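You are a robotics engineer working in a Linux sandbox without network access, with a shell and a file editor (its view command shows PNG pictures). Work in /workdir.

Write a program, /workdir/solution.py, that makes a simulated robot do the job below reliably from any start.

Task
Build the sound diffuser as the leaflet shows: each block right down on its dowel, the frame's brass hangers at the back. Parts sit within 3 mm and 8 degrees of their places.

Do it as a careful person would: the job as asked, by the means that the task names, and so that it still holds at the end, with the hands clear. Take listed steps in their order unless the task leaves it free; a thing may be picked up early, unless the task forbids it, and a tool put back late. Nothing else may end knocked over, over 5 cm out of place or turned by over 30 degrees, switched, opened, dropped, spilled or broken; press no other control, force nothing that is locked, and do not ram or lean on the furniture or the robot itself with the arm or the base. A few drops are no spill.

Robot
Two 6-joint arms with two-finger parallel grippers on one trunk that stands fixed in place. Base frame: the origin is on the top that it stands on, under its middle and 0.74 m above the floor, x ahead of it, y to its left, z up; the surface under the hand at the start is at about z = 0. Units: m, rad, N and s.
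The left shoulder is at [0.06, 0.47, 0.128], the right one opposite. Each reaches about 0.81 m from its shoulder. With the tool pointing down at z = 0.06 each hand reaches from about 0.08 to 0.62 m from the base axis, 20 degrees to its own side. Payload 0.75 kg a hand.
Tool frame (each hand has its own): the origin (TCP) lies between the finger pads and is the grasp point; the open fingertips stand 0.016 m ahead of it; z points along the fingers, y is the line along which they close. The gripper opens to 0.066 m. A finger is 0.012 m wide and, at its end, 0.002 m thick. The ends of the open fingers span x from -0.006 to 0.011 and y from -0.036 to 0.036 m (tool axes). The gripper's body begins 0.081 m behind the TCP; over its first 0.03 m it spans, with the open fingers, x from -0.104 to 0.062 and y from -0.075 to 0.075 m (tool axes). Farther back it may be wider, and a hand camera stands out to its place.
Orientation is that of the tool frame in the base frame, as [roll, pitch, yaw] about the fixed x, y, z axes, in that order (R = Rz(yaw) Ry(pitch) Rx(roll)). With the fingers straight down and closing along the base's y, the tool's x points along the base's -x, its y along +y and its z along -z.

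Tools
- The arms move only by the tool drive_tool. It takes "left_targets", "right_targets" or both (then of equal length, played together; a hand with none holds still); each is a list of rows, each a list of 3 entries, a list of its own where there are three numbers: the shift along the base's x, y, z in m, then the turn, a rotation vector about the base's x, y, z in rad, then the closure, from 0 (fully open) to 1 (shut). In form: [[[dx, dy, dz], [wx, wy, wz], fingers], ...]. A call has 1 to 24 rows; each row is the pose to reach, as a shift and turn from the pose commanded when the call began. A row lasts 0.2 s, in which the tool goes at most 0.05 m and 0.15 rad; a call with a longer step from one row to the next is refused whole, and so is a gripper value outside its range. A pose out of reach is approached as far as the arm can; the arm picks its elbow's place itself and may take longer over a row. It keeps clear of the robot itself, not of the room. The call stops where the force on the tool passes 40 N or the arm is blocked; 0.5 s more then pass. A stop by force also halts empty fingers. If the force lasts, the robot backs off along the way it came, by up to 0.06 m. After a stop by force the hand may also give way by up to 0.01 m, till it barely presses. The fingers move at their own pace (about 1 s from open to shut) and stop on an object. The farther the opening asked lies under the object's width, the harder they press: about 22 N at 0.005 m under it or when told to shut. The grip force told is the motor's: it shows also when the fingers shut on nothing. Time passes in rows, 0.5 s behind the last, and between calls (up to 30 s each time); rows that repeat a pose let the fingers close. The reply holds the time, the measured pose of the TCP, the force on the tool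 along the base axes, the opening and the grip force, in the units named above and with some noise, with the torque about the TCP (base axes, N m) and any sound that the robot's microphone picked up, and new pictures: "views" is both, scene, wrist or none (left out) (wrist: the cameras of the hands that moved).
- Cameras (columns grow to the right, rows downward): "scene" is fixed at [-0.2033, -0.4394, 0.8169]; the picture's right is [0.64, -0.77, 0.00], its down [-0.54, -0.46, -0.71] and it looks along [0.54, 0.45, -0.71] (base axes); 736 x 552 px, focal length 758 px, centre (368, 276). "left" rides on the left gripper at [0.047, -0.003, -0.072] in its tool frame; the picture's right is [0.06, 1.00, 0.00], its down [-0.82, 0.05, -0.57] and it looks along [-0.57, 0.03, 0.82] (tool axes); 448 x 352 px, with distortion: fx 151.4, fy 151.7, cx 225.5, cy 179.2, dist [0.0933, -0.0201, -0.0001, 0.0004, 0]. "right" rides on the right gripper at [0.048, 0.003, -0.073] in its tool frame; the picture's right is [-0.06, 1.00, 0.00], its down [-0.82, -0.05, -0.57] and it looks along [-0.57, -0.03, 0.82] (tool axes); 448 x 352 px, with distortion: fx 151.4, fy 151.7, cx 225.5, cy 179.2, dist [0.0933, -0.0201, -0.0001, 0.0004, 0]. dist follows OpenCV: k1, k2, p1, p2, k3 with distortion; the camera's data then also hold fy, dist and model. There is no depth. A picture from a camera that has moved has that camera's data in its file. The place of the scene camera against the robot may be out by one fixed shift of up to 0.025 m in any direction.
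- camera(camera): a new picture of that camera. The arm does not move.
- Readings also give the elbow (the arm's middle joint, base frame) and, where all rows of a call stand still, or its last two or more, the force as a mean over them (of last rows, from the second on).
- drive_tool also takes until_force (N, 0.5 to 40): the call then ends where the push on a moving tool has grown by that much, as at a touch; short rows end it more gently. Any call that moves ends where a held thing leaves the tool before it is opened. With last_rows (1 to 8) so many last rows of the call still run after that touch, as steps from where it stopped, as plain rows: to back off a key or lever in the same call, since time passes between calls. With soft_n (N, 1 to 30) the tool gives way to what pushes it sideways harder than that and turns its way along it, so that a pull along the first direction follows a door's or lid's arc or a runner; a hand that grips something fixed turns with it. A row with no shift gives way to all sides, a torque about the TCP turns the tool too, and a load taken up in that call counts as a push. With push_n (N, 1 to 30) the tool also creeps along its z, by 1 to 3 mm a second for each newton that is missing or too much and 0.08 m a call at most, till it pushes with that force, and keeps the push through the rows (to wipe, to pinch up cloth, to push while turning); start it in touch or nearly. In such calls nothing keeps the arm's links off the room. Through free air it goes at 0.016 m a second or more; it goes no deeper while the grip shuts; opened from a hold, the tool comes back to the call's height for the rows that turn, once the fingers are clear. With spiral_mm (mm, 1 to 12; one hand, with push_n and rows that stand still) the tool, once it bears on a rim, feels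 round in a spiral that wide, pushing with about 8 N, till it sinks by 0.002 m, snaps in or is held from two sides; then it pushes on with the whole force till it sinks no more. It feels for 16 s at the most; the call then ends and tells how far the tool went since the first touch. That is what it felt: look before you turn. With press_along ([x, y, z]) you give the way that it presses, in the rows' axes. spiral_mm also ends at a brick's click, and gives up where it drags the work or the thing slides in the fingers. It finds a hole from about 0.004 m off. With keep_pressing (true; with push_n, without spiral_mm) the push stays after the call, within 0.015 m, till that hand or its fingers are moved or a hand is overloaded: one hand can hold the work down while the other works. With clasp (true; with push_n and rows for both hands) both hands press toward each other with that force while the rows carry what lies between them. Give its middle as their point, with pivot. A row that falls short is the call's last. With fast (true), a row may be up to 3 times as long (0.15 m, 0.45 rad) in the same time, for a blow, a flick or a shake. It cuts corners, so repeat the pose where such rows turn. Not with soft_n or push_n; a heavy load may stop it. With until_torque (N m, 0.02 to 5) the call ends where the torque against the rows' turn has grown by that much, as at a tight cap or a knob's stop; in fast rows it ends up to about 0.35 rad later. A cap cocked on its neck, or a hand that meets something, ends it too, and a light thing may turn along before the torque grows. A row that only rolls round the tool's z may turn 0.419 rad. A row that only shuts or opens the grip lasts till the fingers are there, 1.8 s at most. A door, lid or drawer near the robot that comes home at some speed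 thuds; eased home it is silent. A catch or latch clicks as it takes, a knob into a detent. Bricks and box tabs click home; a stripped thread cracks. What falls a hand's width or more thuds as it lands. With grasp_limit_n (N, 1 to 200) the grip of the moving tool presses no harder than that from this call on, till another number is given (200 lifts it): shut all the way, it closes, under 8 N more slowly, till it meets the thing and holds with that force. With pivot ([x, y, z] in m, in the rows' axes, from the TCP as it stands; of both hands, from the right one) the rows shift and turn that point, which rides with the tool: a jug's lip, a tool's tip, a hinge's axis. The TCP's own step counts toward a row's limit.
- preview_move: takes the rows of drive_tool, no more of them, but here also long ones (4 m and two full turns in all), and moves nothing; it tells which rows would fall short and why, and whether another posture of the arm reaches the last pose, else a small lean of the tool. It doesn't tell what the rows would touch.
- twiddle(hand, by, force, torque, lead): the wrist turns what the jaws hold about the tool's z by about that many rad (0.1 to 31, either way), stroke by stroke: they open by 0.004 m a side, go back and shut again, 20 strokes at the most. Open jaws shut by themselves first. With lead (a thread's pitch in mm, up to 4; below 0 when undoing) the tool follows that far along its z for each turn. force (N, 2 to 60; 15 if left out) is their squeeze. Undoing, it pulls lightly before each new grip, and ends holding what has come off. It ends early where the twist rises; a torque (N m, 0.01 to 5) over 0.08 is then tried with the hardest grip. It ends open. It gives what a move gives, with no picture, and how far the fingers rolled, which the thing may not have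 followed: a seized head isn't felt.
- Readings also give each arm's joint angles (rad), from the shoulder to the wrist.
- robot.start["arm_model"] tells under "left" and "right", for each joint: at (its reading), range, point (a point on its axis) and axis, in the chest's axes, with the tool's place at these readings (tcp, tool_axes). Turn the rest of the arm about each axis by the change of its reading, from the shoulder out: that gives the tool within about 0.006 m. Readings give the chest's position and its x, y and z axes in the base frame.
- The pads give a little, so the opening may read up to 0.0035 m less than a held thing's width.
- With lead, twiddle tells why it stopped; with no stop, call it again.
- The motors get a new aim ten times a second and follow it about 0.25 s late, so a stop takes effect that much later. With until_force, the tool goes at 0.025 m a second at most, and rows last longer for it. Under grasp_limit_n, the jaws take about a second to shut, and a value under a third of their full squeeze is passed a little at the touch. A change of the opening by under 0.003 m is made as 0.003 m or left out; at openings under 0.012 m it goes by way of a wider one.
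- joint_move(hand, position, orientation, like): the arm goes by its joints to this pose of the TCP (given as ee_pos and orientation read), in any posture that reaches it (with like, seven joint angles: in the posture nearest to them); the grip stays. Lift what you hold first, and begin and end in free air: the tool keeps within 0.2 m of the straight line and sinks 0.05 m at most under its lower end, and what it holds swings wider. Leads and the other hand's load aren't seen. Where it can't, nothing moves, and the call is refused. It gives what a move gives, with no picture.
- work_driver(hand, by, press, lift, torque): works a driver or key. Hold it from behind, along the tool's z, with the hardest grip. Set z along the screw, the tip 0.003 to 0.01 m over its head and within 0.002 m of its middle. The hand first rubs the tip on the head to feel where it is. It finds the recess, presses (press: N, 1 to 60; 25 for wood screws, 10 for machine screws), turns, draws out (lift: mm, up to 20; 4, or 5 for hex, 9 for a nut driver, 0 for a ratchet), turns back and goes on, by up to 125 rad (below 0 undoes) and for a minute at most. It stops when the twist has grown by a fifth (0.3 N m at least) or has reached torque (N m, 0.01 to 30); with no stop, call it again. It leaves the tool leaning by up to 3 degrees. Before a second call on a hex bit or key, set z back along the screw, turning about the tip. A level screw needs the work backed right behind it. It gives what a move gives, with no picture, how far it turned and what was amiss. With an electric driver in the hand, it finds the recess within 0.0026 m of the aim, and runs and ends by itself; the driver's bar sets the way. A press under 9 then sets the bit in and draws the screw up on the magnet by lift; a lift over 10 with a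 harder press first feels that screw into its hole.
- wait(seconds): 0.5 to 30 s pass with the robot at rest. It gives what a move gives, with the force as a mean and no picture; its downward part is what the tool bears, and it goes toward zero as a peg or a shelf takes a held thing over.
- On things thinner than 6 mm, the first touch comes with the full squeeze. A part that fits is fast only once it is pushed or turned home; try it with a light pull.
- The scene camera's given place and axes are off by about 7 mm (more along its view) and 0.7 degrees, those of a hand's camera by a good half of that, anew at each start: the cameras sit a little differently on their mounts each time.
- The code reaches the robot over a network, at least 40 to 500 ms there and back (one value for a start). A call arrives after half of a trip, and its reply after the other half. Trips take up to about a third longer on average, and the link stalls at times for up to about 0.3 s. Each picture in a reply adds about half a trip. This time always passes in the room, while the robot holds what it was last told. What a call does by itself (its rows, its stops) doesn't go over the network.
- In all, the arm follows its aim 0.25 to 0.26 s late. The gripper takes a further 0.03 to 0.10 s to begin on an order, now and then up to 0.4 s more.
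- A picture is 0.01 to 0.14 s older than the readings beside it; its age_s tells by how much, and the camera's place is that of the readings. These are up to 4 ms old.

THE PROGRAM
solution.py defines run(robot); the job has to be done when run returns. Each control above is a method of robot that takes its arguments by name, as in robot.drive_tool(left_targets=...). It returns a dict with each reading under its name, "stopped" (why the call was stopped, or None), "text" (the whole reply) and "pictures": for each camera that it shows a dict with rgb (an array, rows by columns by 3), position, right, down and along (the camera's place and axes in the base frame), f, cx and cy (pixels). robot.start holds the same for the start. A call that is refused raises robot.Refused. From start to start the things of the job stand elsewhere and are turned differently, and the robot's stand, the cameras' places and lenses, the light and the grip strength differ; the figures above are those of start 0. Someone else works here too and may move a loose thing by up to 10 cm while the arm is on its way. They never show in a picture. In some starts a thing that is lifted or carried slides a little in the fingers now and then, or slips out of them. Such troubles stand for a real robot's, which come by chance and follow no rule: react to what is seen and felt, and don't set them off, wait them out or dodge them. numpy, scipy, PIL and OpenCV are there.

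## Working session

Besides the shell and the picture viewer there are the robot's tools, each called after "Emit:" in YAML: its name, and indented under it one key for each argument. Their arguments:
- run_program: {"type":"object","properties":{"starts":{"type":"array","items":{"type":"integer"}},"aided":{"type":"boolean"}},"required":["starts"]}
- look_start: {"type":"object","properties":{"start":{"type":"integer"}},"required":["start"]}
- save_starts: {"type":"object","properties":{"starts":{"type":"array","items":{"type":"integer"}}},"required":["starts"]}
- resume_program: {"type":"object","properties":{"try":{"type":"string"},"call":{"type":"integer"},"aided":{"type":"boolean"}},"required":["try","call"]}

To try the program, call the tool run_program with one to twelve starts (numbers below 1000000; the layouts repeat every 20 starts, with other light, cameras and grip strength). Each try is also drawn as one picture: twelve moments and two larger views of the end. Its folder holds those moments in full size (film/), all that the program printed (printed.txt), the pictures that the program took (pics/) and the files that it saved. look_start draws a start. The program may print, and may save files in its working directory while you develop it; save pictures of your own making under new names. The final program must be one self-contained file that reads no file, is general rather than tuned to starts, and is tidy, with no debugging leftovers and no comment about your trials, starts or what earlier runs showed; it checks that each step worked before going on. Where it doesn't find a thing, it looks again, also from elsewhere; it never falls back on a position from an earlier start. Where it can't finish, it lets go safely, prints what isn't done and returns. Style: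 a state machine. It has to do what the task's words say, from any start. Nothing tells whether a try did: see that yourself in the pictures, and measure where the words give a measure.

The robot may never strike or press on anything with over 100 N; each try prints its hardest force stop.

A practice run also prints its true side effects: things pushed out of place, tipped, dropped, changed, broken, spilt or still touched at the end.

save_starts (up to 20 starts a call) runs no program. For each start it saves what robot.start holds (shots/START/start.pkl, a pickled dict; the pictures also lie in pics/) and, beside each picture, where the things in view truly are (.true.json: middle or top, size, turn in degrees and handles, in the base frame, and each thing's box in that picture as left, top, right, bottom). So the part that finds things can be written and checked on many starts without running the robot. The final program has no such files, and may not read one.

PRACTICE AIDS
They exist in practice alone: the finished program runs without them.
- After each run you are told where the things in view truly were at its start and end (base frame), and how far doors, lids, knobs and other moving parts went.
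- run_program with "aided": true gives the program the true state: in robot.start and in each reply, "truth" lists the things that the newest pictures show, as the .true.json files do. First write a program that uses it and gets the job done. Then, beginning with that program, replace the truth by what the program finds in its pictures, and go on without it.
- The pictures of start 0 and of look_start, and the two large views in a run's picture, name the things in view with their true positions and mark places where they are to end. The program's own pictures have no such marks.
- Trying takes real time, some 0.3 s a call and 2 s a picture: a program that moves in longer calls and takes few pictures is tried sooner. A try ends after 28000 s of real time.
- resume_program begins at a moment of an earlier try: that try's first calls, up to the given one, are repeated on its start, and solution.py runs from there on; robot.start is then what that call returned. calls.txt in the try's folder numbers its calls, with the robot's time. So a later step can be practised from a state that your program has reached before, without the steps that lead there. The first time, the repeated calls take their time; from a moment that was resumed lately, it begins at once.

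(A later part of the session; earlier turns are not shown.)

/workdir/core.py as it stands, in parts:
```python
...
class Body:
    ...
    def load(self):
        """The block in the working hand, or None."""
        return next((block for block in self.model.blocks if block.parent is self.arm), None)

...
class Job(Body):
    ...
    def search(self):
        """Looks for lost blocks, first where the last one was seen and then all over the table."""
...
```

```bash
cd /workdir && cat > t_82106.py <<'EOF'
import pickle, numpy as np
np.set_printoptions(suppress=True, linewidth=200, precision=3)
c=pickle.load(open('runs/045_start82106/calls.pkl','rb'))
c[0]=('start',{},c[0])
for i,(n,k,r) in enumerate(c[:9]):
    print('----',i,n)
    for key,v in k.items():
        if key.endswith('targets'):
            print(key,len(v)); 
            for row in v: print('    ',np.array(row[0]),np.array(row[1]),row[2])
    for key in ('left_ee_pos','left_orientation','left_joint angles','left_elbow','left_contact_force','right_ee_pos','right_joint angles','stopped'):
        print(key,r.get(key))
    print(r.get('text','')[:300] if i else '')
print(c[0][2]['arm_model']['left'])
EOF
python3 t_82106.py
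```

```text
---- 0 start
left_ee_pos [0.2879, -0.0099, 0.2142]
left_orientation [3.129, -0.007, 3.136]
left_joint angles [1.127, 0.885, 0.0, 0.195, 0.002, 2.077, 1.122]
left_elbow [0.1761, 0.2261, 0.2721]
left_contact_force [0.4, -0.6, 0.0]
right_ee_pos [0.3192, -0.4072, 0.3391]
right_joint angles [0.237, -0.234, 0.0, 1.447, 0.002, 1.943, 0.234]
stopped None

---- 1 drive_tool
left_targets 6
     [0.003 0.013 0.023] [-0.025 -0.011 -0.005] 0.0
     [0.007 0.032 0.036] [-0.027 -0.013 -0.003] 0.0
     [0.007 0.067 0.045] [-0.029 -0.015 -0.002] 0.0
     [0.003 0.092 0.046] [-0.029 -0.016 -0.001] 0.0
     [0.001 0.104 0.045] [-0.029 -0.017 -0.   ] 0.0
     [0.001 0.104 0.045] [-0.029 -0.017 -0.   ] 0.0
left_ee_pos [0.3143, 0.0276, 0.2568]
left_orientation [-3.126, 0.007, 3.138]
left_joint angles [1.049, 0.881, 0.0, 0.031, 0.003, 2.211, 1.047]
left_elbow [0.1938, 0.2372, 0.273]
left_contact_force [-0.1, 0.4, -3.2]
right_ee_pos [0.3192, -0.4072, 0.3392]
right_joint angles [0.237, -0.234, 0.0, 1.447, 0.002, 1.943, 0.234]
stopped None
time_s: 1.9
left_ee_pos: [0.3143, 0.0276, 0.2568]
left_orientation: [-3.126, 0.007, 3.138]
left_contact_force: [-0.1, 0.4, -3.2]
left_torque: [-0.06, -0.05, 0.03]
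left_opening: 0.0661
left_grasp_force: 0.0
left_joint angles: [1.049, 0.881, 0.0, 0.031, 0.003, 2.211, 1.047]
left_elbow: [0.1938, 0.2372
---- 2 drive_tool
left_targets 2
     [ 0.015 -0.033 -0.001] [-0.077 -0.038 -0.006] 0.0
     [ 0.015 -0.033 -0.001] [-0.077 -0.038 -0.006] 0.0
left_ee_pos [0.3226, 0.0349, 0.2641]
left_orientation [-3.112, 0.014, -3.138]
left_joint angles [1.026, 0.869, 0.0, 0.028, 0.005, 2.213, 1.031]
left_elbow [0.1991, 0.241, 0.2761]
left_contact_force [-0.4, 2.0, -4.3]
right_ee_pos [0.3192, -0.4072, 0.3392]
right_joint angles [0.237, -0.234, 0.0, 1.447, 0.002, 1.943, 0.234]
stopped None
time_s: 3.7
left_ee_pos: [0.3226, 0.0349, 0.2641]
left_orientation: [-3.112, 0.014, -3.138]
left_contact_force: [-0.4, 2.0, -4.3]
left_torque: [-0.01, -0.03, 0.05]
left_opening: 0.0661
left_grasp_force: 0.3
left_joint angles: [1.026, 0.869, 0.0, 0.028, 0.005, 2.213, 1.031]
left_elbow: [0.1991, 0.241
---- 3 drive_tool
left_targets 5
     [0.009 0.006 0.028] [-0.014 -0.008  0.009] 0.0
     [0.003 0.016 0.028] [-0.003 -0.004  0.006] 0.0
     [-0.007  0.034  0.017] [ 0.005 -0.     0.005] 0.0
     [-0.012  0.042  0.011] [0.009 0.002 0.004] 0.0
     [-0.012  0.042  0.011] [0.009 0.002 0.004] 0.0
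left_ee_pos [0.3264, 0.0451, 0.2865]
left_orientation [-3.07, 0.032, 3.14]
left_joint angles [1.005, 0.826, 0.0, 0.024, 0.017, 2.215, 1.012]
left_elbow [0.2, 0.2498, 0.2881]
left_contact_force [-0.1, 2.3, -4.2]
right_ee_pos [0.3192, -0.4073, 0.3392]
right_joint angles [0.237, -0.234, 0.0, 1.447, 0.002, 1.943, 0.234]
stopped None
time_s: 5.5
left_ee_pos: [0.3264, 0.0451, 0.2865]
left_orientation: [-3.07, 0.032, 3.14]
left_contact_force: [-0.1, 2.3, -4.2]
left_torque: [0.04, 0.01, 0.0]
left_opening: 0.0661
left_grasp_force: 0.1
left_joint angles: [1.005, 0.826, 0.0, 0.024, 0.017, 2.215, 1.012]
left_elbow: [0.2, 0.2498, 0.2881
---- 4 drive_tool
left_targets 2
     [ 0.001  0.008 -0.004] [-0.119 -0.076  0.008] 0.0
     [ 0.001  0.008 -0.004] [-0.119 -0.076  0.008] 0.0
left_ee_pos [0.3263, 0.0452, 0.2868]
left_orientation [-3.068, 0.031, 3.14]
left_joint angles [1.005, 0.824, 0.0, 0.024, 0.017, 2.215, 1.012]
left_elbow [0.2, 0.2498, 0.2881]
left_contact_force [-1.4, 1.6, -4.1]
right_ee_pos [0.3191, -0.4073, 0.3393]
right_joint angles [0.237, -0.234, 0.0, 1.447, 0.0, 1.943, 0.234]
stopped None
time_s: 6.8
left_ee_pos: [0.3263, 0.0452, 0.2868]
left_orientation: [-3.068, 0.031, 3.14]
left_contact_force: [-1.4, 1.6, -4.1]
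left_torque: [0.03, -0.03, 0.02]
left_opening: 0.0661
left_grasp_force: 0.0
left_joint angles: [1.005, 0.824, 0.0, 0.024, 0.017, 2.215, 1.012]
left_elbow: [0.2, 0.2498, 0.2
---- 5 drive_tool
left_targets 5
     [ 0.009 -0.02   0.03 ] [0.016 0.005 0.001] 0.0
     [ 0.008 -0.023  0.034] [0.039 0.017 0.003] 0.0
     [-0.001 -0.01   0.021] [0.055 0.024 0.003] 0.0
     [-0.006 -0.003  0.014] [0.063 0.027 0.002] 0.0
     [-0.006 -0.003  0.014] [0.063 0.027 0.002] 0.0
left_ee_pos [0.3236, 0.052, 0.3077]
left_orientation [-3.037, 0.059, -3.135]
left_joint angles [1.005, 0.782, 0.0, 0.024, 0.007, 2.215, 1.014]
left_elbow [0.1961, 0.2558, 0.2991]
left_contact_force [-0.7, 2.5, -4.8]
right_ee_pos [0.3191, -0.4073, 0.3393]
right_joint angles [0.237, -0.234, 0.0, 1.447, 0.0, 1.943, 0.234]
stopped None
time_s: 8.6
left_ee_pos: [0.3236, 0.052, 0.3077]
left_orientation: [-3.037, 0.059, -3.135]
left_contact_force: [-0.7, 2.5, -4.8]
left_torque: [-0.01, 0.01, -0.02]
left_opening: 0.0661
left_grasp_force: 0.0
left_joint angles: [1.005, 0.782, 0.0, 0.024, 0.007, 2.215, 1.014]
left_elbow: [0.1961, 0.2558
---- 6 drive_tool
left_targets 3
     [-0.014  0.024 -0.017] [-0.079 -0.046  0.001] 0.0
     [-0.029  0.048 -0.034] [-0.159 -0.092  0.002] 0.0
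     [-0.029  0.048 -0.034] [-0.159 -0.092  0.002] 0.0
left_ee_pos [0.3243, 0.0504, 0.3034]
left_orientation [-3.047, 0.052, -3.137]
left_joint angles [1.005, 0.782, 0.0, 0.044, 0.009, 2.206, 1.014]
left_elbow [0.1961, 0.2558, 0.2991]
left_contact_force [-3.1, 3.3, -4.9]
right_ee_pos [0.3191, -0.4073, 0.3393]
right_joint angles [0.237, -0.234, 0.0, 1.445, 0.0, 1.944, 0.234]
stopped stopped in row 3 (left hand): the arm was blocked; the commanded pose is now the measured one
time_s: 10.6
left_ee_pos: [0.3243, 0.0504, 0.3034]
left_orientation: [-3.047, 0.052, -3.137]
left_contact_force: [-3.1, 3.3, -4.9]
left_torque: [0.15, 0.02, 0.06]
left_opening: 0.0661
left_grasp_force: 0.0
left_joint angles: [1.005, 0.782, 0.0, 0.044, 0.009, 2.206, 1.014]
left_elbow: [0.1961, 0.2558
---- 7 drive_tool
left_targets 7
     [ 0.015 -0.026  0.033] [ 0.013  0.002 -0.005] 0.0
     [ 0.03  -0.052  0.065] [ 0.026  0.003 -0.011] 0.0
     [ 0.038 -0.068  0.081] [ 0.042  0.014 -0.009] 0.0
     [ 0.046 -0.084  0.097] [ 0.057  0.025 -0.007] 0.0
     [ 0.038 -0.074  0.083] [ 0.079  0.038 -0.008] 0.0
     [ 0.033 -0.067  0.074] [ 0.089  0.043 -0.008] 0.0
     [ 0.033 -0.067  0.074] [ 0.089  0.043 -0.008] 0.0
left_ee_pos [0.3257, 0.0482, 0.3006]
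left_orientation [-3.053, 0.047, -3.136]
left_joint angles [1.005, 0.737, 0.0, 0.15, 0.009, 2.154, 1.014]
left_elbow [0.1921, 0.2621, 0.3102]
left_contact_force [-0.6, 1.3, -3.1]
right_ee_pos [0.3191, -0.4073, 0.3393]
right_joint angles [0.237, -0.234, 0.0, 1.445, 0.0, 1.944, 0.234]
stopped None
time_s: 11.7
left_ee_pos: [0.3257, 0.0482, 0.3006]
left_orientation: [-3.053, 0.047, -3.136]
left_contact_force: [-0.6, 1.3, -3.1]
left_torque: [0.13, 0.05, -0.02]
left_opening: 0.0661
left_grasp_force: 0.1
left_joint angles: [1.005, 0.737, 0.0, 0.15, 0.009, 2.154, 1.014]
left_elbow: [0.1921, 0.2621
---- 8 drive_tool
left_targets 2
     [0. 0. 0.] [0. 0. 0.] 0.0
     [0. 0. 0.] [0. 0. 0.] 0.0
left_ee_pos [0.3256, 0.0483, 0.3008]
left_orientation [-3.053, 0.047, -3.136]
left_joint angles [1.005, 0.737, 0.0, 0.152, 0.009, 2.152, 1.014]
left_elbow [0.1919, 0.263, 0.3102]
left_contact_force [-0.7, 0.3, -2.6]
right_ee_pos [0.3191, -0.4073, 0.3393]
right_joint angles [0.237, -0.234, 0.0, 1.445, 0.0, 1.944, 0.234]
stopped None
time_s: 13.0
left_ee_pos: [0.3256, 0.0483, 0.3008]
left_orientation: [-3.053, 0.047, -3.136]
left_contact_force: [-0.7, 0.3, -2.6]
left_mean force: [-0.58, 0.75, -3.56]
left_torque: [0.15, 0.04, 0.07]
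left_opening: 0.0661
left_grasp_force: 0.1
left_joint angles: [1.005, 0.737, 0.0, 0.152, 0.009, 2.1
{'at': [1.12696, 0.88418, 0.0, 0.1946, 0.00244, 2.07729, 1.12277], 'range': [[-3.05433, 3.05433], [-1.81514, 1.22173], [0.0, 0.0], [0.03491, 3.10669], [-3.05433, 3.05433], [-1.8326, 2.19911], [-3.05433, 3.05433]], 'point': [[0.06, 0.47, -0.048], [0.06, 0.47, 0.0], [0.06, 0.47, 0.0], [0.1758, 0.2264, 0.1441], [0.2515, 0.0671, 0.2386], [0.2894, -0.0125, 0.2858], [0.2885, -0.0112, 0.1811]], 'axis': [[0.0, 0.0, -1.0], [0.9031, 0.4294, 0.0], [0.0, 0.0, 0.0], [0.9031, 0.4294, 0.0], [-0.3785, 0.796, -0.4723], [0.9036, 0.4284, -0.0021], [0.0081, -0.0122, 0.9999]], 'slides': [False, False, False, False, False, False, False], 'tcp': [0.2878, -0.01, 0.0861], 'tool_axes': [[-1.0, 0.0046, 0.0074], [0.0046, 0.9999, 0.0122], [-0.0073, 0.0122, -0.9999]]}
```

```bash
cd /workdir && cat src/60_room.py && grep -l joint_move runs/*/calls.txt | head; grep -l joint_move *.py | head
```

```text
# ---------------------------------------------------------------- planning

WIDE, LOOSE = 0.048, 0.045              # the least opening to take a block, and that to let it go
HOVER = 0.022                           # the room under a block or the fingertips before they go down
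STANDOFF = 0.006                        # the room between the fingers and a block before they push it
# Points in tool axes on the gripper's body, the box on its back, the camera and the wrist.
PALM = np.vstack([lattice((-0.104, 0.062, 9), (-0.075, 0.075, 8), (-0.111, -0.081, 2)),
                  carry(pose(turn((0, 25 * DEG, 0)), (-0.0825, 0, -0.105)),
                        lattice((-0.028, 0.02, 3), (-0.024, 0.024, 3), (-0.04, 0, 4))),
                  carry(pose(turn((0, -35 * DEG, 0)), (0.047, 0, -0.072)),
                        lattice((-0.014, 0.014, 3), (-0.014, 0.014, 3), (-0.02, 0.004, 2))),
                  lattice((-0.04, 0.04, 3), (-0.04, 0.04, 3), (-0.24, -0.15, 3))])


def hand_points(opening):
    """Points on the outside of a hand in tool axes: the wedges of the fingers, then the rest."""
    fingers = np.vstack([
        lattice((-0.006 - 0.37 * back, 0.011 + 0.2 * back, 3), (0, 0.003 + 0.38 * back + 1.5 * back ** 2, 2),
                (0, 0, 1)) + (0, opening / 2, 0.0175 - back)
        for back in (0, 0.005, 0.01, 0.016, 0.023, 0.03, 0.04, 0.052, 0.066, 0.08, 0.095)])
    return np.vstack([fingers, fingers * (1, -1, 1), PALM])


def block_points(block, held):
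    """Points on a held block in tool axes."""
    return carry(held, lattice((-HALF, HALF, 4), (-HALF, HALF, 4), (0, block.length, 5)))


def grip(lean, height):
    """A block's pose in tool axes when the hand leans so against it and the pads touch it at that height."""
    axes = pointing(0, lean * DEG)
    return inverse(pose(axes, UP * height - axes @ PAD))


def top_grips(block):
    """The grips that can put a block on a dowel, each with a cost. Deep ones are the cheapest."""
    grips = []
    for lean, depth in itertools.product((0, 8, 15, 22, 30), (0.027, 0.0195, 0.016)):
        tip = min(pointing(0, lean * DEG)[2] @ ((x, 0, 0.0175) - PAD) for x in (-0.002, 0.01))
        if depth < block.length - 0.009:
            grips.append((abs(lean - 15) * 0.05 + (0.027 - depth) * 150, grip(lean, block.length - depth - tip)))
    return grips


def turning_grips(block, offsets=((0, 0, 0.004), (0, 0, 0.01))):
    """Grips from all round, to turn a block over. Its axis lies at one of the offsets from the pads.
    Deep grips near its middle are the cheapest."""
    end = max(0.0, block.length / 2 - 0.02)
    grips = [(abs(shift) * 20 + length(offset) * 300, pose(None, offset) @ grip(lean, block.length / 2 + shift))
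             for lean in range(-180, 180, 10) for shift in {-end, 0.0, end} for offset in offsets]
    return [(cost, held) for cost, held in grips if distance(PALM, held, block.boxes) > 0.01]


def fitting_grips(block):
    """The grips that suit a block as it stands or lies."""
    return top_grips(block) if tilt_of(block.pose) < 10 * DEG else turning_grips(block)


def edge_grips(block):
    """Shallow grips near a block's edges, for where the fingers have no room to go deeper."""
    return turning_grips(block, lattice((-0.008, 0.008, 3), (0, 0, 1), (0.01, 0.015, 2)))


def quarter_turns(at):
    """The four poses in which a block fills the same place."""
    return [at @ upright(0, 0, 0, k * np.pi / 2) for k in range(4)]


def backed(tool, height):
    """The tool drawn back upwards, but square to the line along which the fingers close."""
    return shifted(tool, unit(UP - tool[:3, 1] * tool[2, 1]) * height)


class Room:
    """The obstacles as they stand now, apart from the things left out."""

    def __init__(self, model, *left_out):
        self.things = [Fixture(thing.pose, *thing.boxes) for thing in model.things + model.fixtures
                       if thing not in left_out and not isinstance(thing.parent, Arm)]
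        if model.frame.local is not None and model.frame not in left_out:
            low, high = box(DOWEL_RADIUS, DOWEL_RADIUS, 0, DOWEL)
            self.things.append(Fixture(model.frame.pose, *[(cell_place(cell) + low, cell_place(cell) + high)
                                                           for cell in CELLS]))
        self.radii = np.array([length(abs(np.array(thing.boxes)).max(1)).max() for thing in self.things])
        self.places = np.array([thing.place for thing in self.things])

    def clearance(self, points, tools, least=0.04, table=True):
        """The least room (up to the given one) round points in tool axes with the tool at each of the poses."""
        for tool in tools:
            moved = carry(tool, points)
            least = min(least, moved[:, 2].min()) if table else least
            for number in np.flatnonzero(length(self.places - tool[:3, 3]) < self.radii + 0.2):
                near = length(moved - self.places[number]) < self.radii[number] + max(least, 0)
                if near.any():
                    least = min(least, distance(moved[near], self.things[number].pose, self.things[number].boxes))
        return least

    def heights(self, places):
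        """How high the obstacles stand at these places of the table."""
        sky = np.r_[places.mean(0), 100.0]
        return (1 - np.minimum(cast(self.things, sky, np.c_[places, np.zeros(len(places))])[0], 1)) * sky[2]

    def headroom(self, points, tool, margin):
        """How far the tool has to rise for the points to be above all that lies near them."""
        for rise in np.arange(0, 0.2, 0.005):
            if self.clearance(points, [raised(tool, rise)]) >= margin:
                return rise
        return 0.2

    def route(self, arm, goal, points, margin=0.02):
        """Paths of postures from the arm's pose to the goal: straight up, across, and straight down."""
        end, best = arm.posture(goal), (-1.0, None)
        if end is None:
            return None
        rises = (0, 0.02, 0.04, 0.06, 0.085, 0.11, 0.14)
        ups, downs = ([arm.line(raised(tool, rise), joints) for rise in rises]
                      for tool, joints in ((arm.pose, arm.joints), (goal, end)))
        ups, downs = ([path for path in paths if path is not None] or [joints[None]]
                      for paths, joints in ((ups, arm.joints), (downs, end)))
        for up, down in sorted(itertools.product(ups, downs), key=lambda both: len(both[0]) + len(both[1])):
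            for tuck in (0, 0.25):
                shares = np.linspace(0, 1, int(abs(down[-1] - up[-1]).max() / 0.06) + 3)[:, None]
                swing = up[-1] + shares * (down[-1] - up[-1]) + np.sin(shares * np.pi) * tuck * np.array(
                    [0, -1, 0.3, 0, 0.7, 0])
                if max(map(arm.elbow_out, swing)) > max(arm.bound, arm.elbow_out(swing[0])) + 0.01:
                    continue
                room = self.clearance(points, [arm.true_chain(joints)[0] for joints in swing])
                if room > best[0]:
                    best = room, [path for path in (up, swing, down[::-1]) if abs(path[-1] - path[0]).max() > 1e-3]
                if room >= margin:
                    return best[1]
        return best[1] if best[0] > 0.004 else None


def access(arm, room, block, at, held, opening, spare=0.0):
    """The cheapest quarter turn in which the arm gets down to a block's pose, and its cost. A plan asks for
    some reach and room to spare."""
    best = None, np.inf
    for quarter, turned in enumerate(quarter_turns(at)):
        tool = turned @ inverse(held)
        if (tool[2, 2] > -0.45 + 10 * spare or abs(tool[2, 1]) > 0.75
                or not FOLDED + spare < arm.stretch(tool) < REACH - spare):
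            continue
        clear = room.clearance(hand_points(opening), [backed(tool, rise) for rise in (0, 0.02, 0.05)])
        lowest = carry(tool, PALM)[:, 2].min()
        if clear < 0.001 + 0.35 * spare or lowest < 0.005 + 1.8 * spare:
            continue
        top = raised(tool, 0.055)
        top = raised(top, spare + max(room.headroom(block_points(block, held), top, HOVER),
                                      room.headroom(hand_points(opening), top, 0.007 + spare)))
        joints = arm.posture(top)
        if (joints is None or arm.stretch(top) > REACH - spare or arm.shuns(tool, top)
                or arm.cramped(arm.line(tool, joints), 30 * spare)):
            continue
        cost = (max(0, 0.01 - clear) * 200 + max(0, 0.03 - lowest) * 80 + max(0, 0.75 + tool[2, 2]) * 8
                + max(0, arm.stretch(top) - 0.54) * 40 + max(0, 0.2 - arm.stretch(tool)) * 100
                + abs(joints[3]) * 0.5 + max(0, 0.4 - joints[4]) * 4 + abs(joints[5]) * 0.3)
        best = min(best, (quarter, cost), key=lambda item: item[1])
    return best


def usable(arm, room, block, at, grips, opening):
    """Those of the grips with which the arm gets down to a block's pose, with that cost added, cheapest first."""
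    grips = [(cost + access(arm, room, block, at, held, opening, 0.005)[1], held) for cost, held in grips]
    return sorted([each for each in grips if each[0] < np.inf], key=lambda each: each[0])


def transfers(arm, room, block, start, goal, grips):
    """Those of the grips with which the arm takes the block from one pose to another, cheapest first."""
    if max(length(at[:3, 3] - arm.shoulder) for at in (start, goal)) > REACH + WRIST:
        return []
    return usable(arm, room, block, start, usable(arm, room, block, goal, grips, LOOSE), WIDE)


def delivering(arm, room, block, goals, grips):
    """Those of the grips with which the arm can put the block down at one of the goals."""
    return [each for each in grips if any(usable(arm, room, block, goal, [each], LOOSE) for goal in goals)]


def resting_places(block, spots):
    """The poses in which a block may be put at free spots: standing, lying, and standing on its head."""
    standing = [spot @ upright(0, 0, 0, yaw) for spot in spots for yaw in (0, np.pi / 4)]
    flat = pose(turn((0, np.pi / 2, 0)), (-block.length / 2, 0, HALF))
    lying = [spot @ upright(0, 0, 0, k * np.pi / 2) @ flat for spot in standing for k in range(4)]
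    return standing, lying, [block.flipped(spot) for spot in standing]


def slides(room, ground, block):
    """The level shifts that a block can make without meeting a thing or a tray's edge, the shortest first."""
    core = block_points(block, np.eye(4)) * 0.85 + UP * block.length * 0.075
    side = unit(min(block.pose[:3, :3].T, key=lambda axis: abs(axis[2])) * (1, 1, 0))
    shifts, on_tray = [], ground.near_stands(carry(block.pose, core), 0.035)
    for eighth in (0, 2, 4, 6, 1, 3, 5, 7):
        for way in np.arange(1, 15) * 0.01:
            shift = turn(UP * eighth * np.pi / 4) @ side * way
            at = shifted(block.pose, shift)
            meets_tray = not on_tray and ground.near_stands(carry(at, core), 0.022)
            if meets_tray or room.clearance(core, [at]) < 0 or at[0, 3] < 0.06:
                break
            shifts.append(shift)
    return [shift for way in (0.03, 0.05, 0.08, 0.11, 0.14) for shift in shifts if np.isclose(length(shift), way)]


def push_way(tool, shift):
    """The tool's poses as it goes down, pushes and rises."""
    end = shifted(tool, shift + unit(shift) * STANDOFF)
    return [raised(tool, 0.07), raised(tool, 0.03), tool, shifted(tool, shift / 2), end, raised(end, 0.07)]


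def pushing_pose(arm, room, block, shift):
    """A pose behind a block from which the shut fingers can push it by a shift, or None."""
    hand, heading = hand_points(0.0), np.arctan2(shift[1], shift[0])
    for height, lean, eighth in itertools.product((-0.007, 0.011), (0, 20, 40), (0, 4, 2, 6, 1, 3, 5, 7)):
        axes = pointing(heading + eighth * np.pi / 4, lean * DEG)
        tool = pose(axes, block.middle + UP * height - axes @ (PAD[0], 0, 0.0175))
        while any(distance(carry(raised(tool, rise), hand), block.pose, block.boxes) < STANDOFF for rise in (0, 0.02)):
            tool = shifted(tool, -0.002 * unit(shift))
        way = push_way(tool, shift)
        if (all(FOLDED < arm.stretch(each) < REACH - 0.005 for each in way) and not arm.shuns(*way)
                and room.clearance(hand, way) > 0.004 and arm.traces(way)):
            return tool
    return None


def frame_ways(frame):
    """Ways for the tool to lift the frame by its two middle dowels, turn it square with its hangers at the
    back and put it down. Each is a list of poses; those that move it least come first."""
    start, angle = frame.pose, wrapped(-np.pi / 2 - yaw_of(frame.pose))
    for nearer, spin, side in itertools.product((0, 0.02, 0.04), (angle, angle - np.sign(angle) * 2 * np.pi), (1, -1)):
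        axes = pointing(side * np.pi / 2, 0)
        tool = pose(axes, UP * (FLOOR_Z + 0.0125) - axes @ PAD)
        lifted = [upright(start[0, 3] - nearer, start[1, 3], 0.03, yaw_of(start) + spin * share)
                  for share in np.linspace(0, 1, 9)]
        yield [at @ tool for at in [start, raised(start, 0.03)] + lifted]


def passes(frame, cell):
    """The heights at which a block meets something on its way down to a cell. With each comes the offset from
    the dowel that leaves the most room there, and that the taller neighbours allow."""
    offsets, rooms = grid(np.zeros(2), 0.0018, 0.0003), []
    for other, block in frame.seated.items():
        step = np.array([other[1] - cell[1], cell[0] - other[0]])
        if abs(step).max() == 1:
            rooms.append((block.length, np.where(step, PITCH - 2 * HALF - offsets * step, -1).max(1)))
    result = []
    for height in sorted({top for top, _ in rooms}, reverse=True):
        ahead = np.min([room for top, room in rooms if top == height], axis=0)
        squeeze = sum(np.minimum(room + 0.0002, 0) for top, room in rooms if top > height)
        result.append((height, offsets[(np.minimum(ahead, 0.0026) + 3 * squeeze - 0.2 * length(offsets)).argmax()]))
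    return result + [(DOWEL, np.zeros(2))]


class Ground:
    """Where a block may be stood: where pictures have shown the bare table, and where blocks stood at first."""

    def __init__(self):
        self.points = lattice((0.05, 0.6, 56), (-0.8, 0.8, 161), (0, 0, 1)).reshape(56, 161, 3)
        self.bare = np.zeros((56, 161), np.uint8)
        self.stands = []

    def watch(self, picture):
        pixels, shown = picture.project(self.points)
        shown &= (picture.at(picture.covered, pixels) == 0) & (length(self.points - picture.camera[:3, 3]) < 0.45)
        self.bare[shown] = picture.at(picture.table, pixels)[shown] > 0.5

    def near_stands(self, points, reach):
        return any(length((points - stand)[:, :2]).min() < reach for stand in self.stands)

    def extent(self, side):
        """How far the table has been seen to go to one side."""
        return (self.points[0, self.bare.sum(0) >= 5, 1] * side).max(initial=0)

    def spots(self, room, arms):
        """Free places that lie apart from each other. Those with more room and nearer the arms come first."""
        free = cv2.blur(self.bare.astype(np.float32), (9, 9), borderType=cv2.BORDER_CONSTANT) > 0.96
        places = np.vstack([self.points[::2, ::2][free[::2, ::2]]] + self.stands)
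        rooms = np.array([room.clearance(UP[None] * 0.02, [pose(None, place)], 0.09, False) for place in places])
        ways = np.max([abs(length(places - arm.shoulder) - 0.38) for arm in arms], axis=0)
        rated = np.where(rooms > 0.045, 1 + 2 * rooms - ways, 0)
        return best_poses(np.array([pose(None, place) for place in places]), rated, 6, 0.06, 0)
```

```bash
cd /workdir && cat > t_starts.py <<'EOF'
import pickle, numpy as np, glob, re, os
np.set_printoptions(suppress=True, linewidth=200, precision=3)
rows={}
for f in glob.glob('shots/*/start.pkl'):
    s=pickle.load(open(f,'rb')); rows[int(f.split('/')[1])]=s
out=[]
for n,s in rows.items():
    out.append((n%20,n,s['left_joint angles'],s['left_ee_pos'],s['right_joint angles'],s['right_ee_pos']))
for o in sorted(out): print(o[0],o[1],np.array(o[2])[[1,3,5]],np.array(o[3]),np.array(o[4])[[1,3,5]],np.array(o[5]))
EOF
python3 t_starts.py; ls -d runs/*start*6 | tr '\n' ' '
```

```text
0 0 [0.035 1.634 1.503] [0.399 0.6   0.197] [-0.005  1.517  1.644] [ 0.413 -0.431  0.246]
1 1 [0.62  0.691 1.845] [0.349 0.05  0.215] [0.058 1.539 1.56 ] [ 0.347 -0.232  0.216]
2 2 [0.031 1.607 1.532] [0.375 0.65  0.206] [-0.072  1.421  1.806] [ 0.34  -0.299  0.298]
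3 3 [0.628 0.677 1.854] [0.349 0.049 0.215] [-0.061  1.41   1.806] [ 0.321 -0.267  0.297]
4 4 [0.471 0.946 1.744] [0.343 0.08  0.215] [-0.059  1.381  1.834] [ 0.276 -0.221  0.305]
5 5 [0.031 1.6   1.539] [0.377 0.646 0.208] [0.096 1.491 1.571] [ 0.412 -0.315  0.216]
6 6 [-0.066  1.731  1.491] [0.395 0.471 0.203] [-0.251  1.456  1.951] [ 0.32  -0.45   0.342]
7 7 [0.033 1.613 1.525] [0.376 0.647 0.204] [0.072 1.522 1.564] [ 0.393 -0.291  0.217]
8 8 [0.469 0.948 1.744] [0.343 0.08  0.215] [0.168 1.396 1.593] [ 0.425 -0.294  0.216]
9 9 [0.445 0.813 1.901] [0.282 0.061 0.266] [-0.04   1.344  1.852] [ 0.279 -0.217  0.31 ]
10 10 [0.438 0.892 1.829] [0.34  0.093 0.246] [-0.079  1.696  1.539] [ 0.349 -0.305  0.218]
11 11 [0.496 0.904 1.759] [0.345 0.074 0.214] [-0.023  1.356  1.822] [ 0.283 -0.211  0.3  ]
12 12 [0.031 1.62  1.518] [0.394 0.611 0.202] [-0.007  1.543  1.62 ] [ 0.407 -0.4    0.239]
13 13 [0.487 0.92  1.751] [0.344 0.076 0.214] [0.056 1.29  1.808] [ 0.297 -0.191  0.291]
14 14 [-0.066  1.733  1.491] [0.395 0.47  0.203] [-0.155  1.492  1.82 ] [ 0.351 -0.395  0.304]
15 15 [0.471 0.812 1.874] [0.341 0.089 0.254] [-0.082  1.55   1.689] [ 0.321 -0.268  0.263]
16 16 [-0.066  1.731  1.492] [0.396 0.47  0.204] [-0.126  1.311  1.972] [ 0.298 -0.294  0.347]
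17 17 [0.539 0.831 1.789] [0.346 0.065 0.215] [0.002 1.307 1.848] [ 0.286 -0.207  0.306]
18 18 [0.433 1.005 1.719] [0.341 0.088 0.215] [-0.017  1.539  1.635] [ 0.334 -0.251  0.244]
19 19 [0.031 1.613 1.527] [0.376 0.646 0.205] [0.073 1.239 1.841] [ 0.299 -0.189  0.3  ]
runs/020_start16 runs/022_start26 runs/027_start36 runs/028_start36 runs/029_start36 runs/029_start46 runs/031_start46 runs/031_start56 runs/032_start1006 runs/034_start6 runs/035_start2016 runs/037_start31506 runs/037_start31586 runs/037_start31636 runs/038_start5006 runs/039_start5016 runs/040_start5016 runs/041_start5016 runs/042_start70116 runs/042_start70506 runs/045_start81816 runs/045_start82106 
```

```bash
cd /workdir && cat > t_starts.py <<'EOF'
import pickle, numpy as np, glob, re, os, json
np.set_printoptions(suppress=True, linewidth=200, precision=3)
seen={}
for f in sorted(glob.glob('runs/*/calls.pkl')):
    n=int(re.search(r'start(\d+)',f).group(1))
    if n in seen: continue
    try: c=pickle.load(open(f,'rb'))
    except Exception as e: continue
    s=c[0]
    if not isinstance(s,dict) or s.get('time_s',1)>0.01: continue
    seen[n]=s
    del c
out=[(s['left_joint angles'][3],n,s) for n,s in seen.items()]
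for e,n,s in sorted(out,key=lambda o:o[:2])[:25]: print(n%20,n,np.array(s['left_joint angles'])[[0,1,3,5]],np.array(s['left_ee_pos']),np.array(s['right_joint angles'])[[0,1,3,5]],np.array(s['right_ee_pos']))
print(len(out))
print('right min elbow',min(s['right_joint angles'][3] for s in seen.values()))
print('min z',min(min(s['left_ee_pos'][2],s['right_ee_pos'][2]) for s in seen.values()))
for n,s in sorted(seen.items()):
    if n%20==6: print(n,np.array(s['left_ee_pos']),np.array(s['right_ee_pos']))
EOF
timeout 550 python3 t_starts.py; cat src/10_things.py | head -150
```

```text
6 82106 [1.127 0.885 0.195 2.077] [ 0.288 -0.01   0.214] [ 0.237 -0.234  1.447  1.943] [ 0.319 -0.407  0.339]
14 34 [0.986 0.824 0.305 2.023] [0.352 0.028 0.217] [ 0.489 -0.367  1.881  1.639] [ 0.277 -0.354  0.246]
16 36 [1.115 0.691 0.564 1.904] [0.288 0.004 0.215] [ 0.398 -0.19   1.503  1.845] [ 0.327 -0.358  0.311]
16 5016 [1.114 0.677 0.588 1.892] [0.288 0.006 0.215] [ 0.209 -0.278  1.609  1.822] [ 0.319 -0.415  0.304]
13 2013 [0.974 0.665 0.613 1.883] [0.349 0.043 0.214] [0.435 0.058 1.414 1.682] [ 0.399 -0.313  0.254]
17 81617 [0.972 0.653 0.635 1.873] [0.35  0.046 0.215] [0.862 0.021 1.351 1.784] [ 0.292 -0.198  0.286]
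13 33 [0.97  0.63  0.675 1.855] [0.348 0.049 0.214] [0.684 0.021 1.499 1.639] [ 0.341 -0.241  0.243]
3 43 [0.967 0.618 0.693 1.847] [0.349 0.051 0.215] [ 0.86  -0.007  1.405  1.758] [ 0.288 -0.204  0.28 ]
4 24 [0.965 0.607 0.714 1.838] [0.348 0.053 0.215] [0.499 0.072 1.524 1.564] [ 0.391 -0.289  0.216]
3 31463 [0.965 0.607 0.714 1.834] [0.349 0.052 0.215] [0.864 0.035 1.321 1.799] [ 0.294 -0.196  0.29 ]
13 70613 [0.951 0.553 0.714 1.894] [0.345 0.07  0.242] [0.862 0.049 1.251 1.854] [ 0.294 -0.196  0.305]
9 71109 [0.963 0.593 0.737 1.829] [0.348 0.056 0.215] [0.862 0.009 1.415 1.731] [ 0.292 -0.199  0.271]
12 2012 [1.103 0.59  0.747 1.824] [0.287 0.02  0.214] [ 0.436 -0.009  1.442  1.724] [ 0.379 -0.322  0.27 ]
3 23 [0.962 0.586 0.749 1.822] [0.348 0.056 0.215] [ 0.52  -0.07   1.553  1.672] [ 0.35  -0.304  0.258]
3 2023 [0.962 0.588 0.749 1.822] [0.348 0.056 0.215] [ 0.534 -0.021  1.555  1.623] [ 0.361 -0.292  0.241]
10 70410 [1.077 0.48  0.749 1.927] [0.283 0.055 0.267] [0.522 0.04  1.559 1.559] [ 0.379 -0.286  0.217]
17 2017 [0.962 0.581 0.759 1.819] [0.348 0.058 0.215] [ 0.391 -0.024  1.637  1.545] [ 0.383 -0.336  0.217]
2 81002 [0.962 0.576 0.768 1.815] [0.347 0.058 0.215] [ 0.679 -0.002  1.611  1.546] [ 0.337 -0.246  0.217]
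11 31 [0.96  0.571 0.777 1.81 ] [0.348 0.059 0.214] [0.867 0.047 1.403 1.705] [ 0.298 -0.189  0.261]
10 31530 [0.96  0.567 0.777 1.812] [0.347 0.059 0.216] [0.337 0.143 1.426 1.59 ] [ 0.436 -0.339  0.217]
18 2018 [0.958 0.557 0.799 1.801] [0.347 0.062 0.215] [ 0.464 -0.089  1.571  1.674] [ 0.354 -0.323  0.259]
15 15 [0.935 0.471 0.812 1.874] [0.341 0.089 0.254] [ 0.66  -0.082  1.55   1.689] [ 0.321 -0.268  0.263]
15 2015 [0.956 0.55  0.813 1.796] [0.347 0.064 0.215] [0.862 0.002 1.37  1.784] [ 0.289 -0.203  0.288]
19 81719 [0.956 0.552 0.813 1.796] [0.347 0.063 0.215] [ 0.51  -0.066  1.398  1.824] [ 0.347 -0.31   0.303]
1 41 [1.072 0.435 0.819 1.904] [0.281 0.064 0.269] [0.862 0.052 1.223 1.878] [ 0.294 -0.197  0.312]
98
right min elbow 1.22
min z 0.1971
6 [0.395 0.471 0.203] [ 0.32  -0.45   0.342]
26 [0.395 0.471 0.203] [ 0.371 -0.411  0.314]
46 [0.396 0.471 0.266] [ 0.383 -0.447  0.271]
31506 [0.396 0.47  0.241] [ 0.35  -0.426  0.246]
31586 [0.395 0.47  0.203] [ 0.342 -0.38   0.312]
70506 [0.396 0.471 0.273] [ 0.328 -0.44   0.277]
82106 [ 0.288 -0.01   0.214] [ 0.319 -0.407  0.339]


# ---------------------------------------------------------------- the things

def along(start, end, count):
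    """Points spread over a line, clear of its ends, and the line's direction at each."""
    start, end = np.asarray(start, float), np.asarray(end, float)
    shares = (np.arange(count)[:, None] + 1) / (count + 1)
    return start + shares * (end - start), np.tile(unit(end - start), (count, 1))


def box(half_x, half_y, bottom, top):
    return np.array([-half_x, -half_y, bottom]), np.array([half_x, half_y, top])


def lattice(*ranges):
    return np.array(list(itertools.product(*(np.linspace(*each) for each in ranges))))


def box_edges(low, high, spacing):
    """Points on the twelve edges of a box, with the edge's direction and its two faces' normals."""
    points, directions, normals = [], [], []
    for axis in range(3):
        others = [other for other in range(3) if other != axis]
        count = max(3, round((high[axis] - low[axis]) / spacing))
        for signs in itertools.product((-1, 1), repeat=2):
            start, end = np.array(low), np.array(high)
            for other, sign in zip(others, signs):
                start[other] = end[other] = high[other] if sign > 0 else low[other]
            line = along(start, end, count)
            points.append(line[0])
            directions.append(line[1])
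            normals.append(np.tile(np.eye(3)[others] * np.array(signs)[:, None], (count, 1, 1)))
    return np.vstack(points), np.vstack(directions), np.vstack(normals)


class Thing:
    """A rigid thing. Its pose is kept in the axes of its parent: the base (None), the frame or an arm."""

    def __init__(self):
        self.local = None       # None while its place is not known
        self.parent = None
        self.slot = None        # its six numbers in the filter
        self.match = None       # the share of its edges found in the last picture; None if out of view

    @property
    def pose(self):
        return self.local if self.parent is None else self.parent.pose @ self.local

    @property
    def place(self):
        return self.pose[:3, 3]

    @property
    def parts(self):
        """The thing with all that sits in it."""
        return [self]

    def steps(self, sizes):
        """Three shifts and three turns of these sizes in the parent's axes. A held thing turns about the pads."""
        steps = np.diag(sizes)
        if isinstance(self.parent, Arm):
            steps[3:, :3] = np.cross(steps[3:, 3:], self.local[:3, 3] - PAD)
        return steps


class Fixture(Thing):
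    """Something that only stands in the way."""
    colour = ANY

    def __init__(self, local, *boxes):
        super().__init__()
        self.local, self.boxes = local, boxes


class Block(Thing):
    """A block. Its origin is the mouth of its hole, and z runs up its length."""

    def __init__(self, kind):
        super().__init__()
        self.kind = self.colour = kind
        self.length = LENGTHS[kind]
        self.boxes = [box(HALF - BEVEL, HALF - BEVEL, BEVEL, self.length - BEVEL)]
        self.edges = box_edges(*self.boxes[0], 0.004)[:2]

    @property
    def middle(self):
        return carry(self.pose, UP * self.length / 2)

    def flipped(self, at):
        """The pose in which the block fills the same place with its ends swapped."""
        return at @ pose(turn((np.pi, 0, 0)), UP * self.length)

    def marks(self):
        """Few points for a coarse search: on the edges, and on the faces with their normals and colours."""
        low, high = self.boxes[0]
        points, normals = [], []
        for axis, sign in itertools.product(range(3), (-1, 1)):
            for shares in itertools.product((0.2, 0.8), repeat=2):
                points.append(low + (high - low) * np.insert(shares, axis, (sign + 1) / 2))
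                normals.append(np.eye(3)[axis] * sign)
        return box_edges(low, high, 0.016), (np.array(points), np.array(normals), np.full(len(points), self.kind))


CELLS = list(itertools.product(range(3), range(6)))


def cell_place(cell):
    """The foot of a cell's dowel in the frame's axes."""
    return np.array([(cell[1] - 2.5) * PITCH, (1 - cell[0]) * PITCH, FLOOR_Z])


def rectangle(half, z, spacing):
    corners = [(half[0] * x, half[1] * y, z) for x, y in ((-1, -1), (1, -1), (1, 1), (-1, 1), (-1, -1))]
    lines = [along(a, b, round(length(np.subtract(b, a)) / spacing)) for a, b in zip(corners, corners[1:])]
    return np.vstack([line[0] for line in lines]), np.vstack([line[1] for line in lines])


class Frame(Thing):
    """The frame. Its origin lies on the table under the middle of the dowels."""
    colour = GREY

    def __init__(self):
        super().__init__()
        self.seated = {}
        (a, b), (c, d) = FRAME_OUTER, FRAME_INNER
        self.boxes = [(np.array(low), np.array(high)) for low, high in (
            ((-a, -b, 0), (a, b, FLOOR_Z)), ((-a, -b, 0), (a, -d, RIM_Z)), ((-a, d, 0), (a, b, RIM_Z)),
            ((-a, -b, 0), (-c, b, RIM_Z)), ((c, -b, 0), (a, b, RIM_Z)))]
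        rings = [rectangle(half, z, 0.006) for half, z in (
            (FRAME_OUTER, RIM_Z), (FRAME_INNER, RIM_Z), (FRAME_INNER, FLOOR_Z))]
        self.edges = np.vstack([ring[0] for ring in rings]), np.vstack([ring[1] for ring in rings])
        angles = np.arange(32) * np.pi / 16
        circle = np.c_[np.cos(angles), np.sin(angles), 0 * angles]
        self.dowel = np.vstack([circle * DOWEL_RADIUS, circle * DOWEL_RADIUS + UP * (DOWEL - 0.0017),
                                circle * (DOWEL_RADIUS - 0.0007) + UP * DOWEL])

    @property
    def parts(self):
        return [self, *self.seated.values()]

    def marks(self):
        """Like a block's marks, and with the tops of the blocks that the frame holds."""
        rings = [rectangle(FRAME_OUTER, RIM_Z, 0.015), rectangle(FRAME_INNER, RIM_Z, 0.02)]
        points = list(rectangle((FRAME_OUTER + FRAME_INNER) / 2, RIM_Z, 0.04)[0])
        colours = [GREY] * len(points)
        for cell in CELLS:
            foot, block = cell_place(cell), self.seated.get(cell)
            if block:
                ring = rectangle((HALF, HALF), block.length, 0.02)
```

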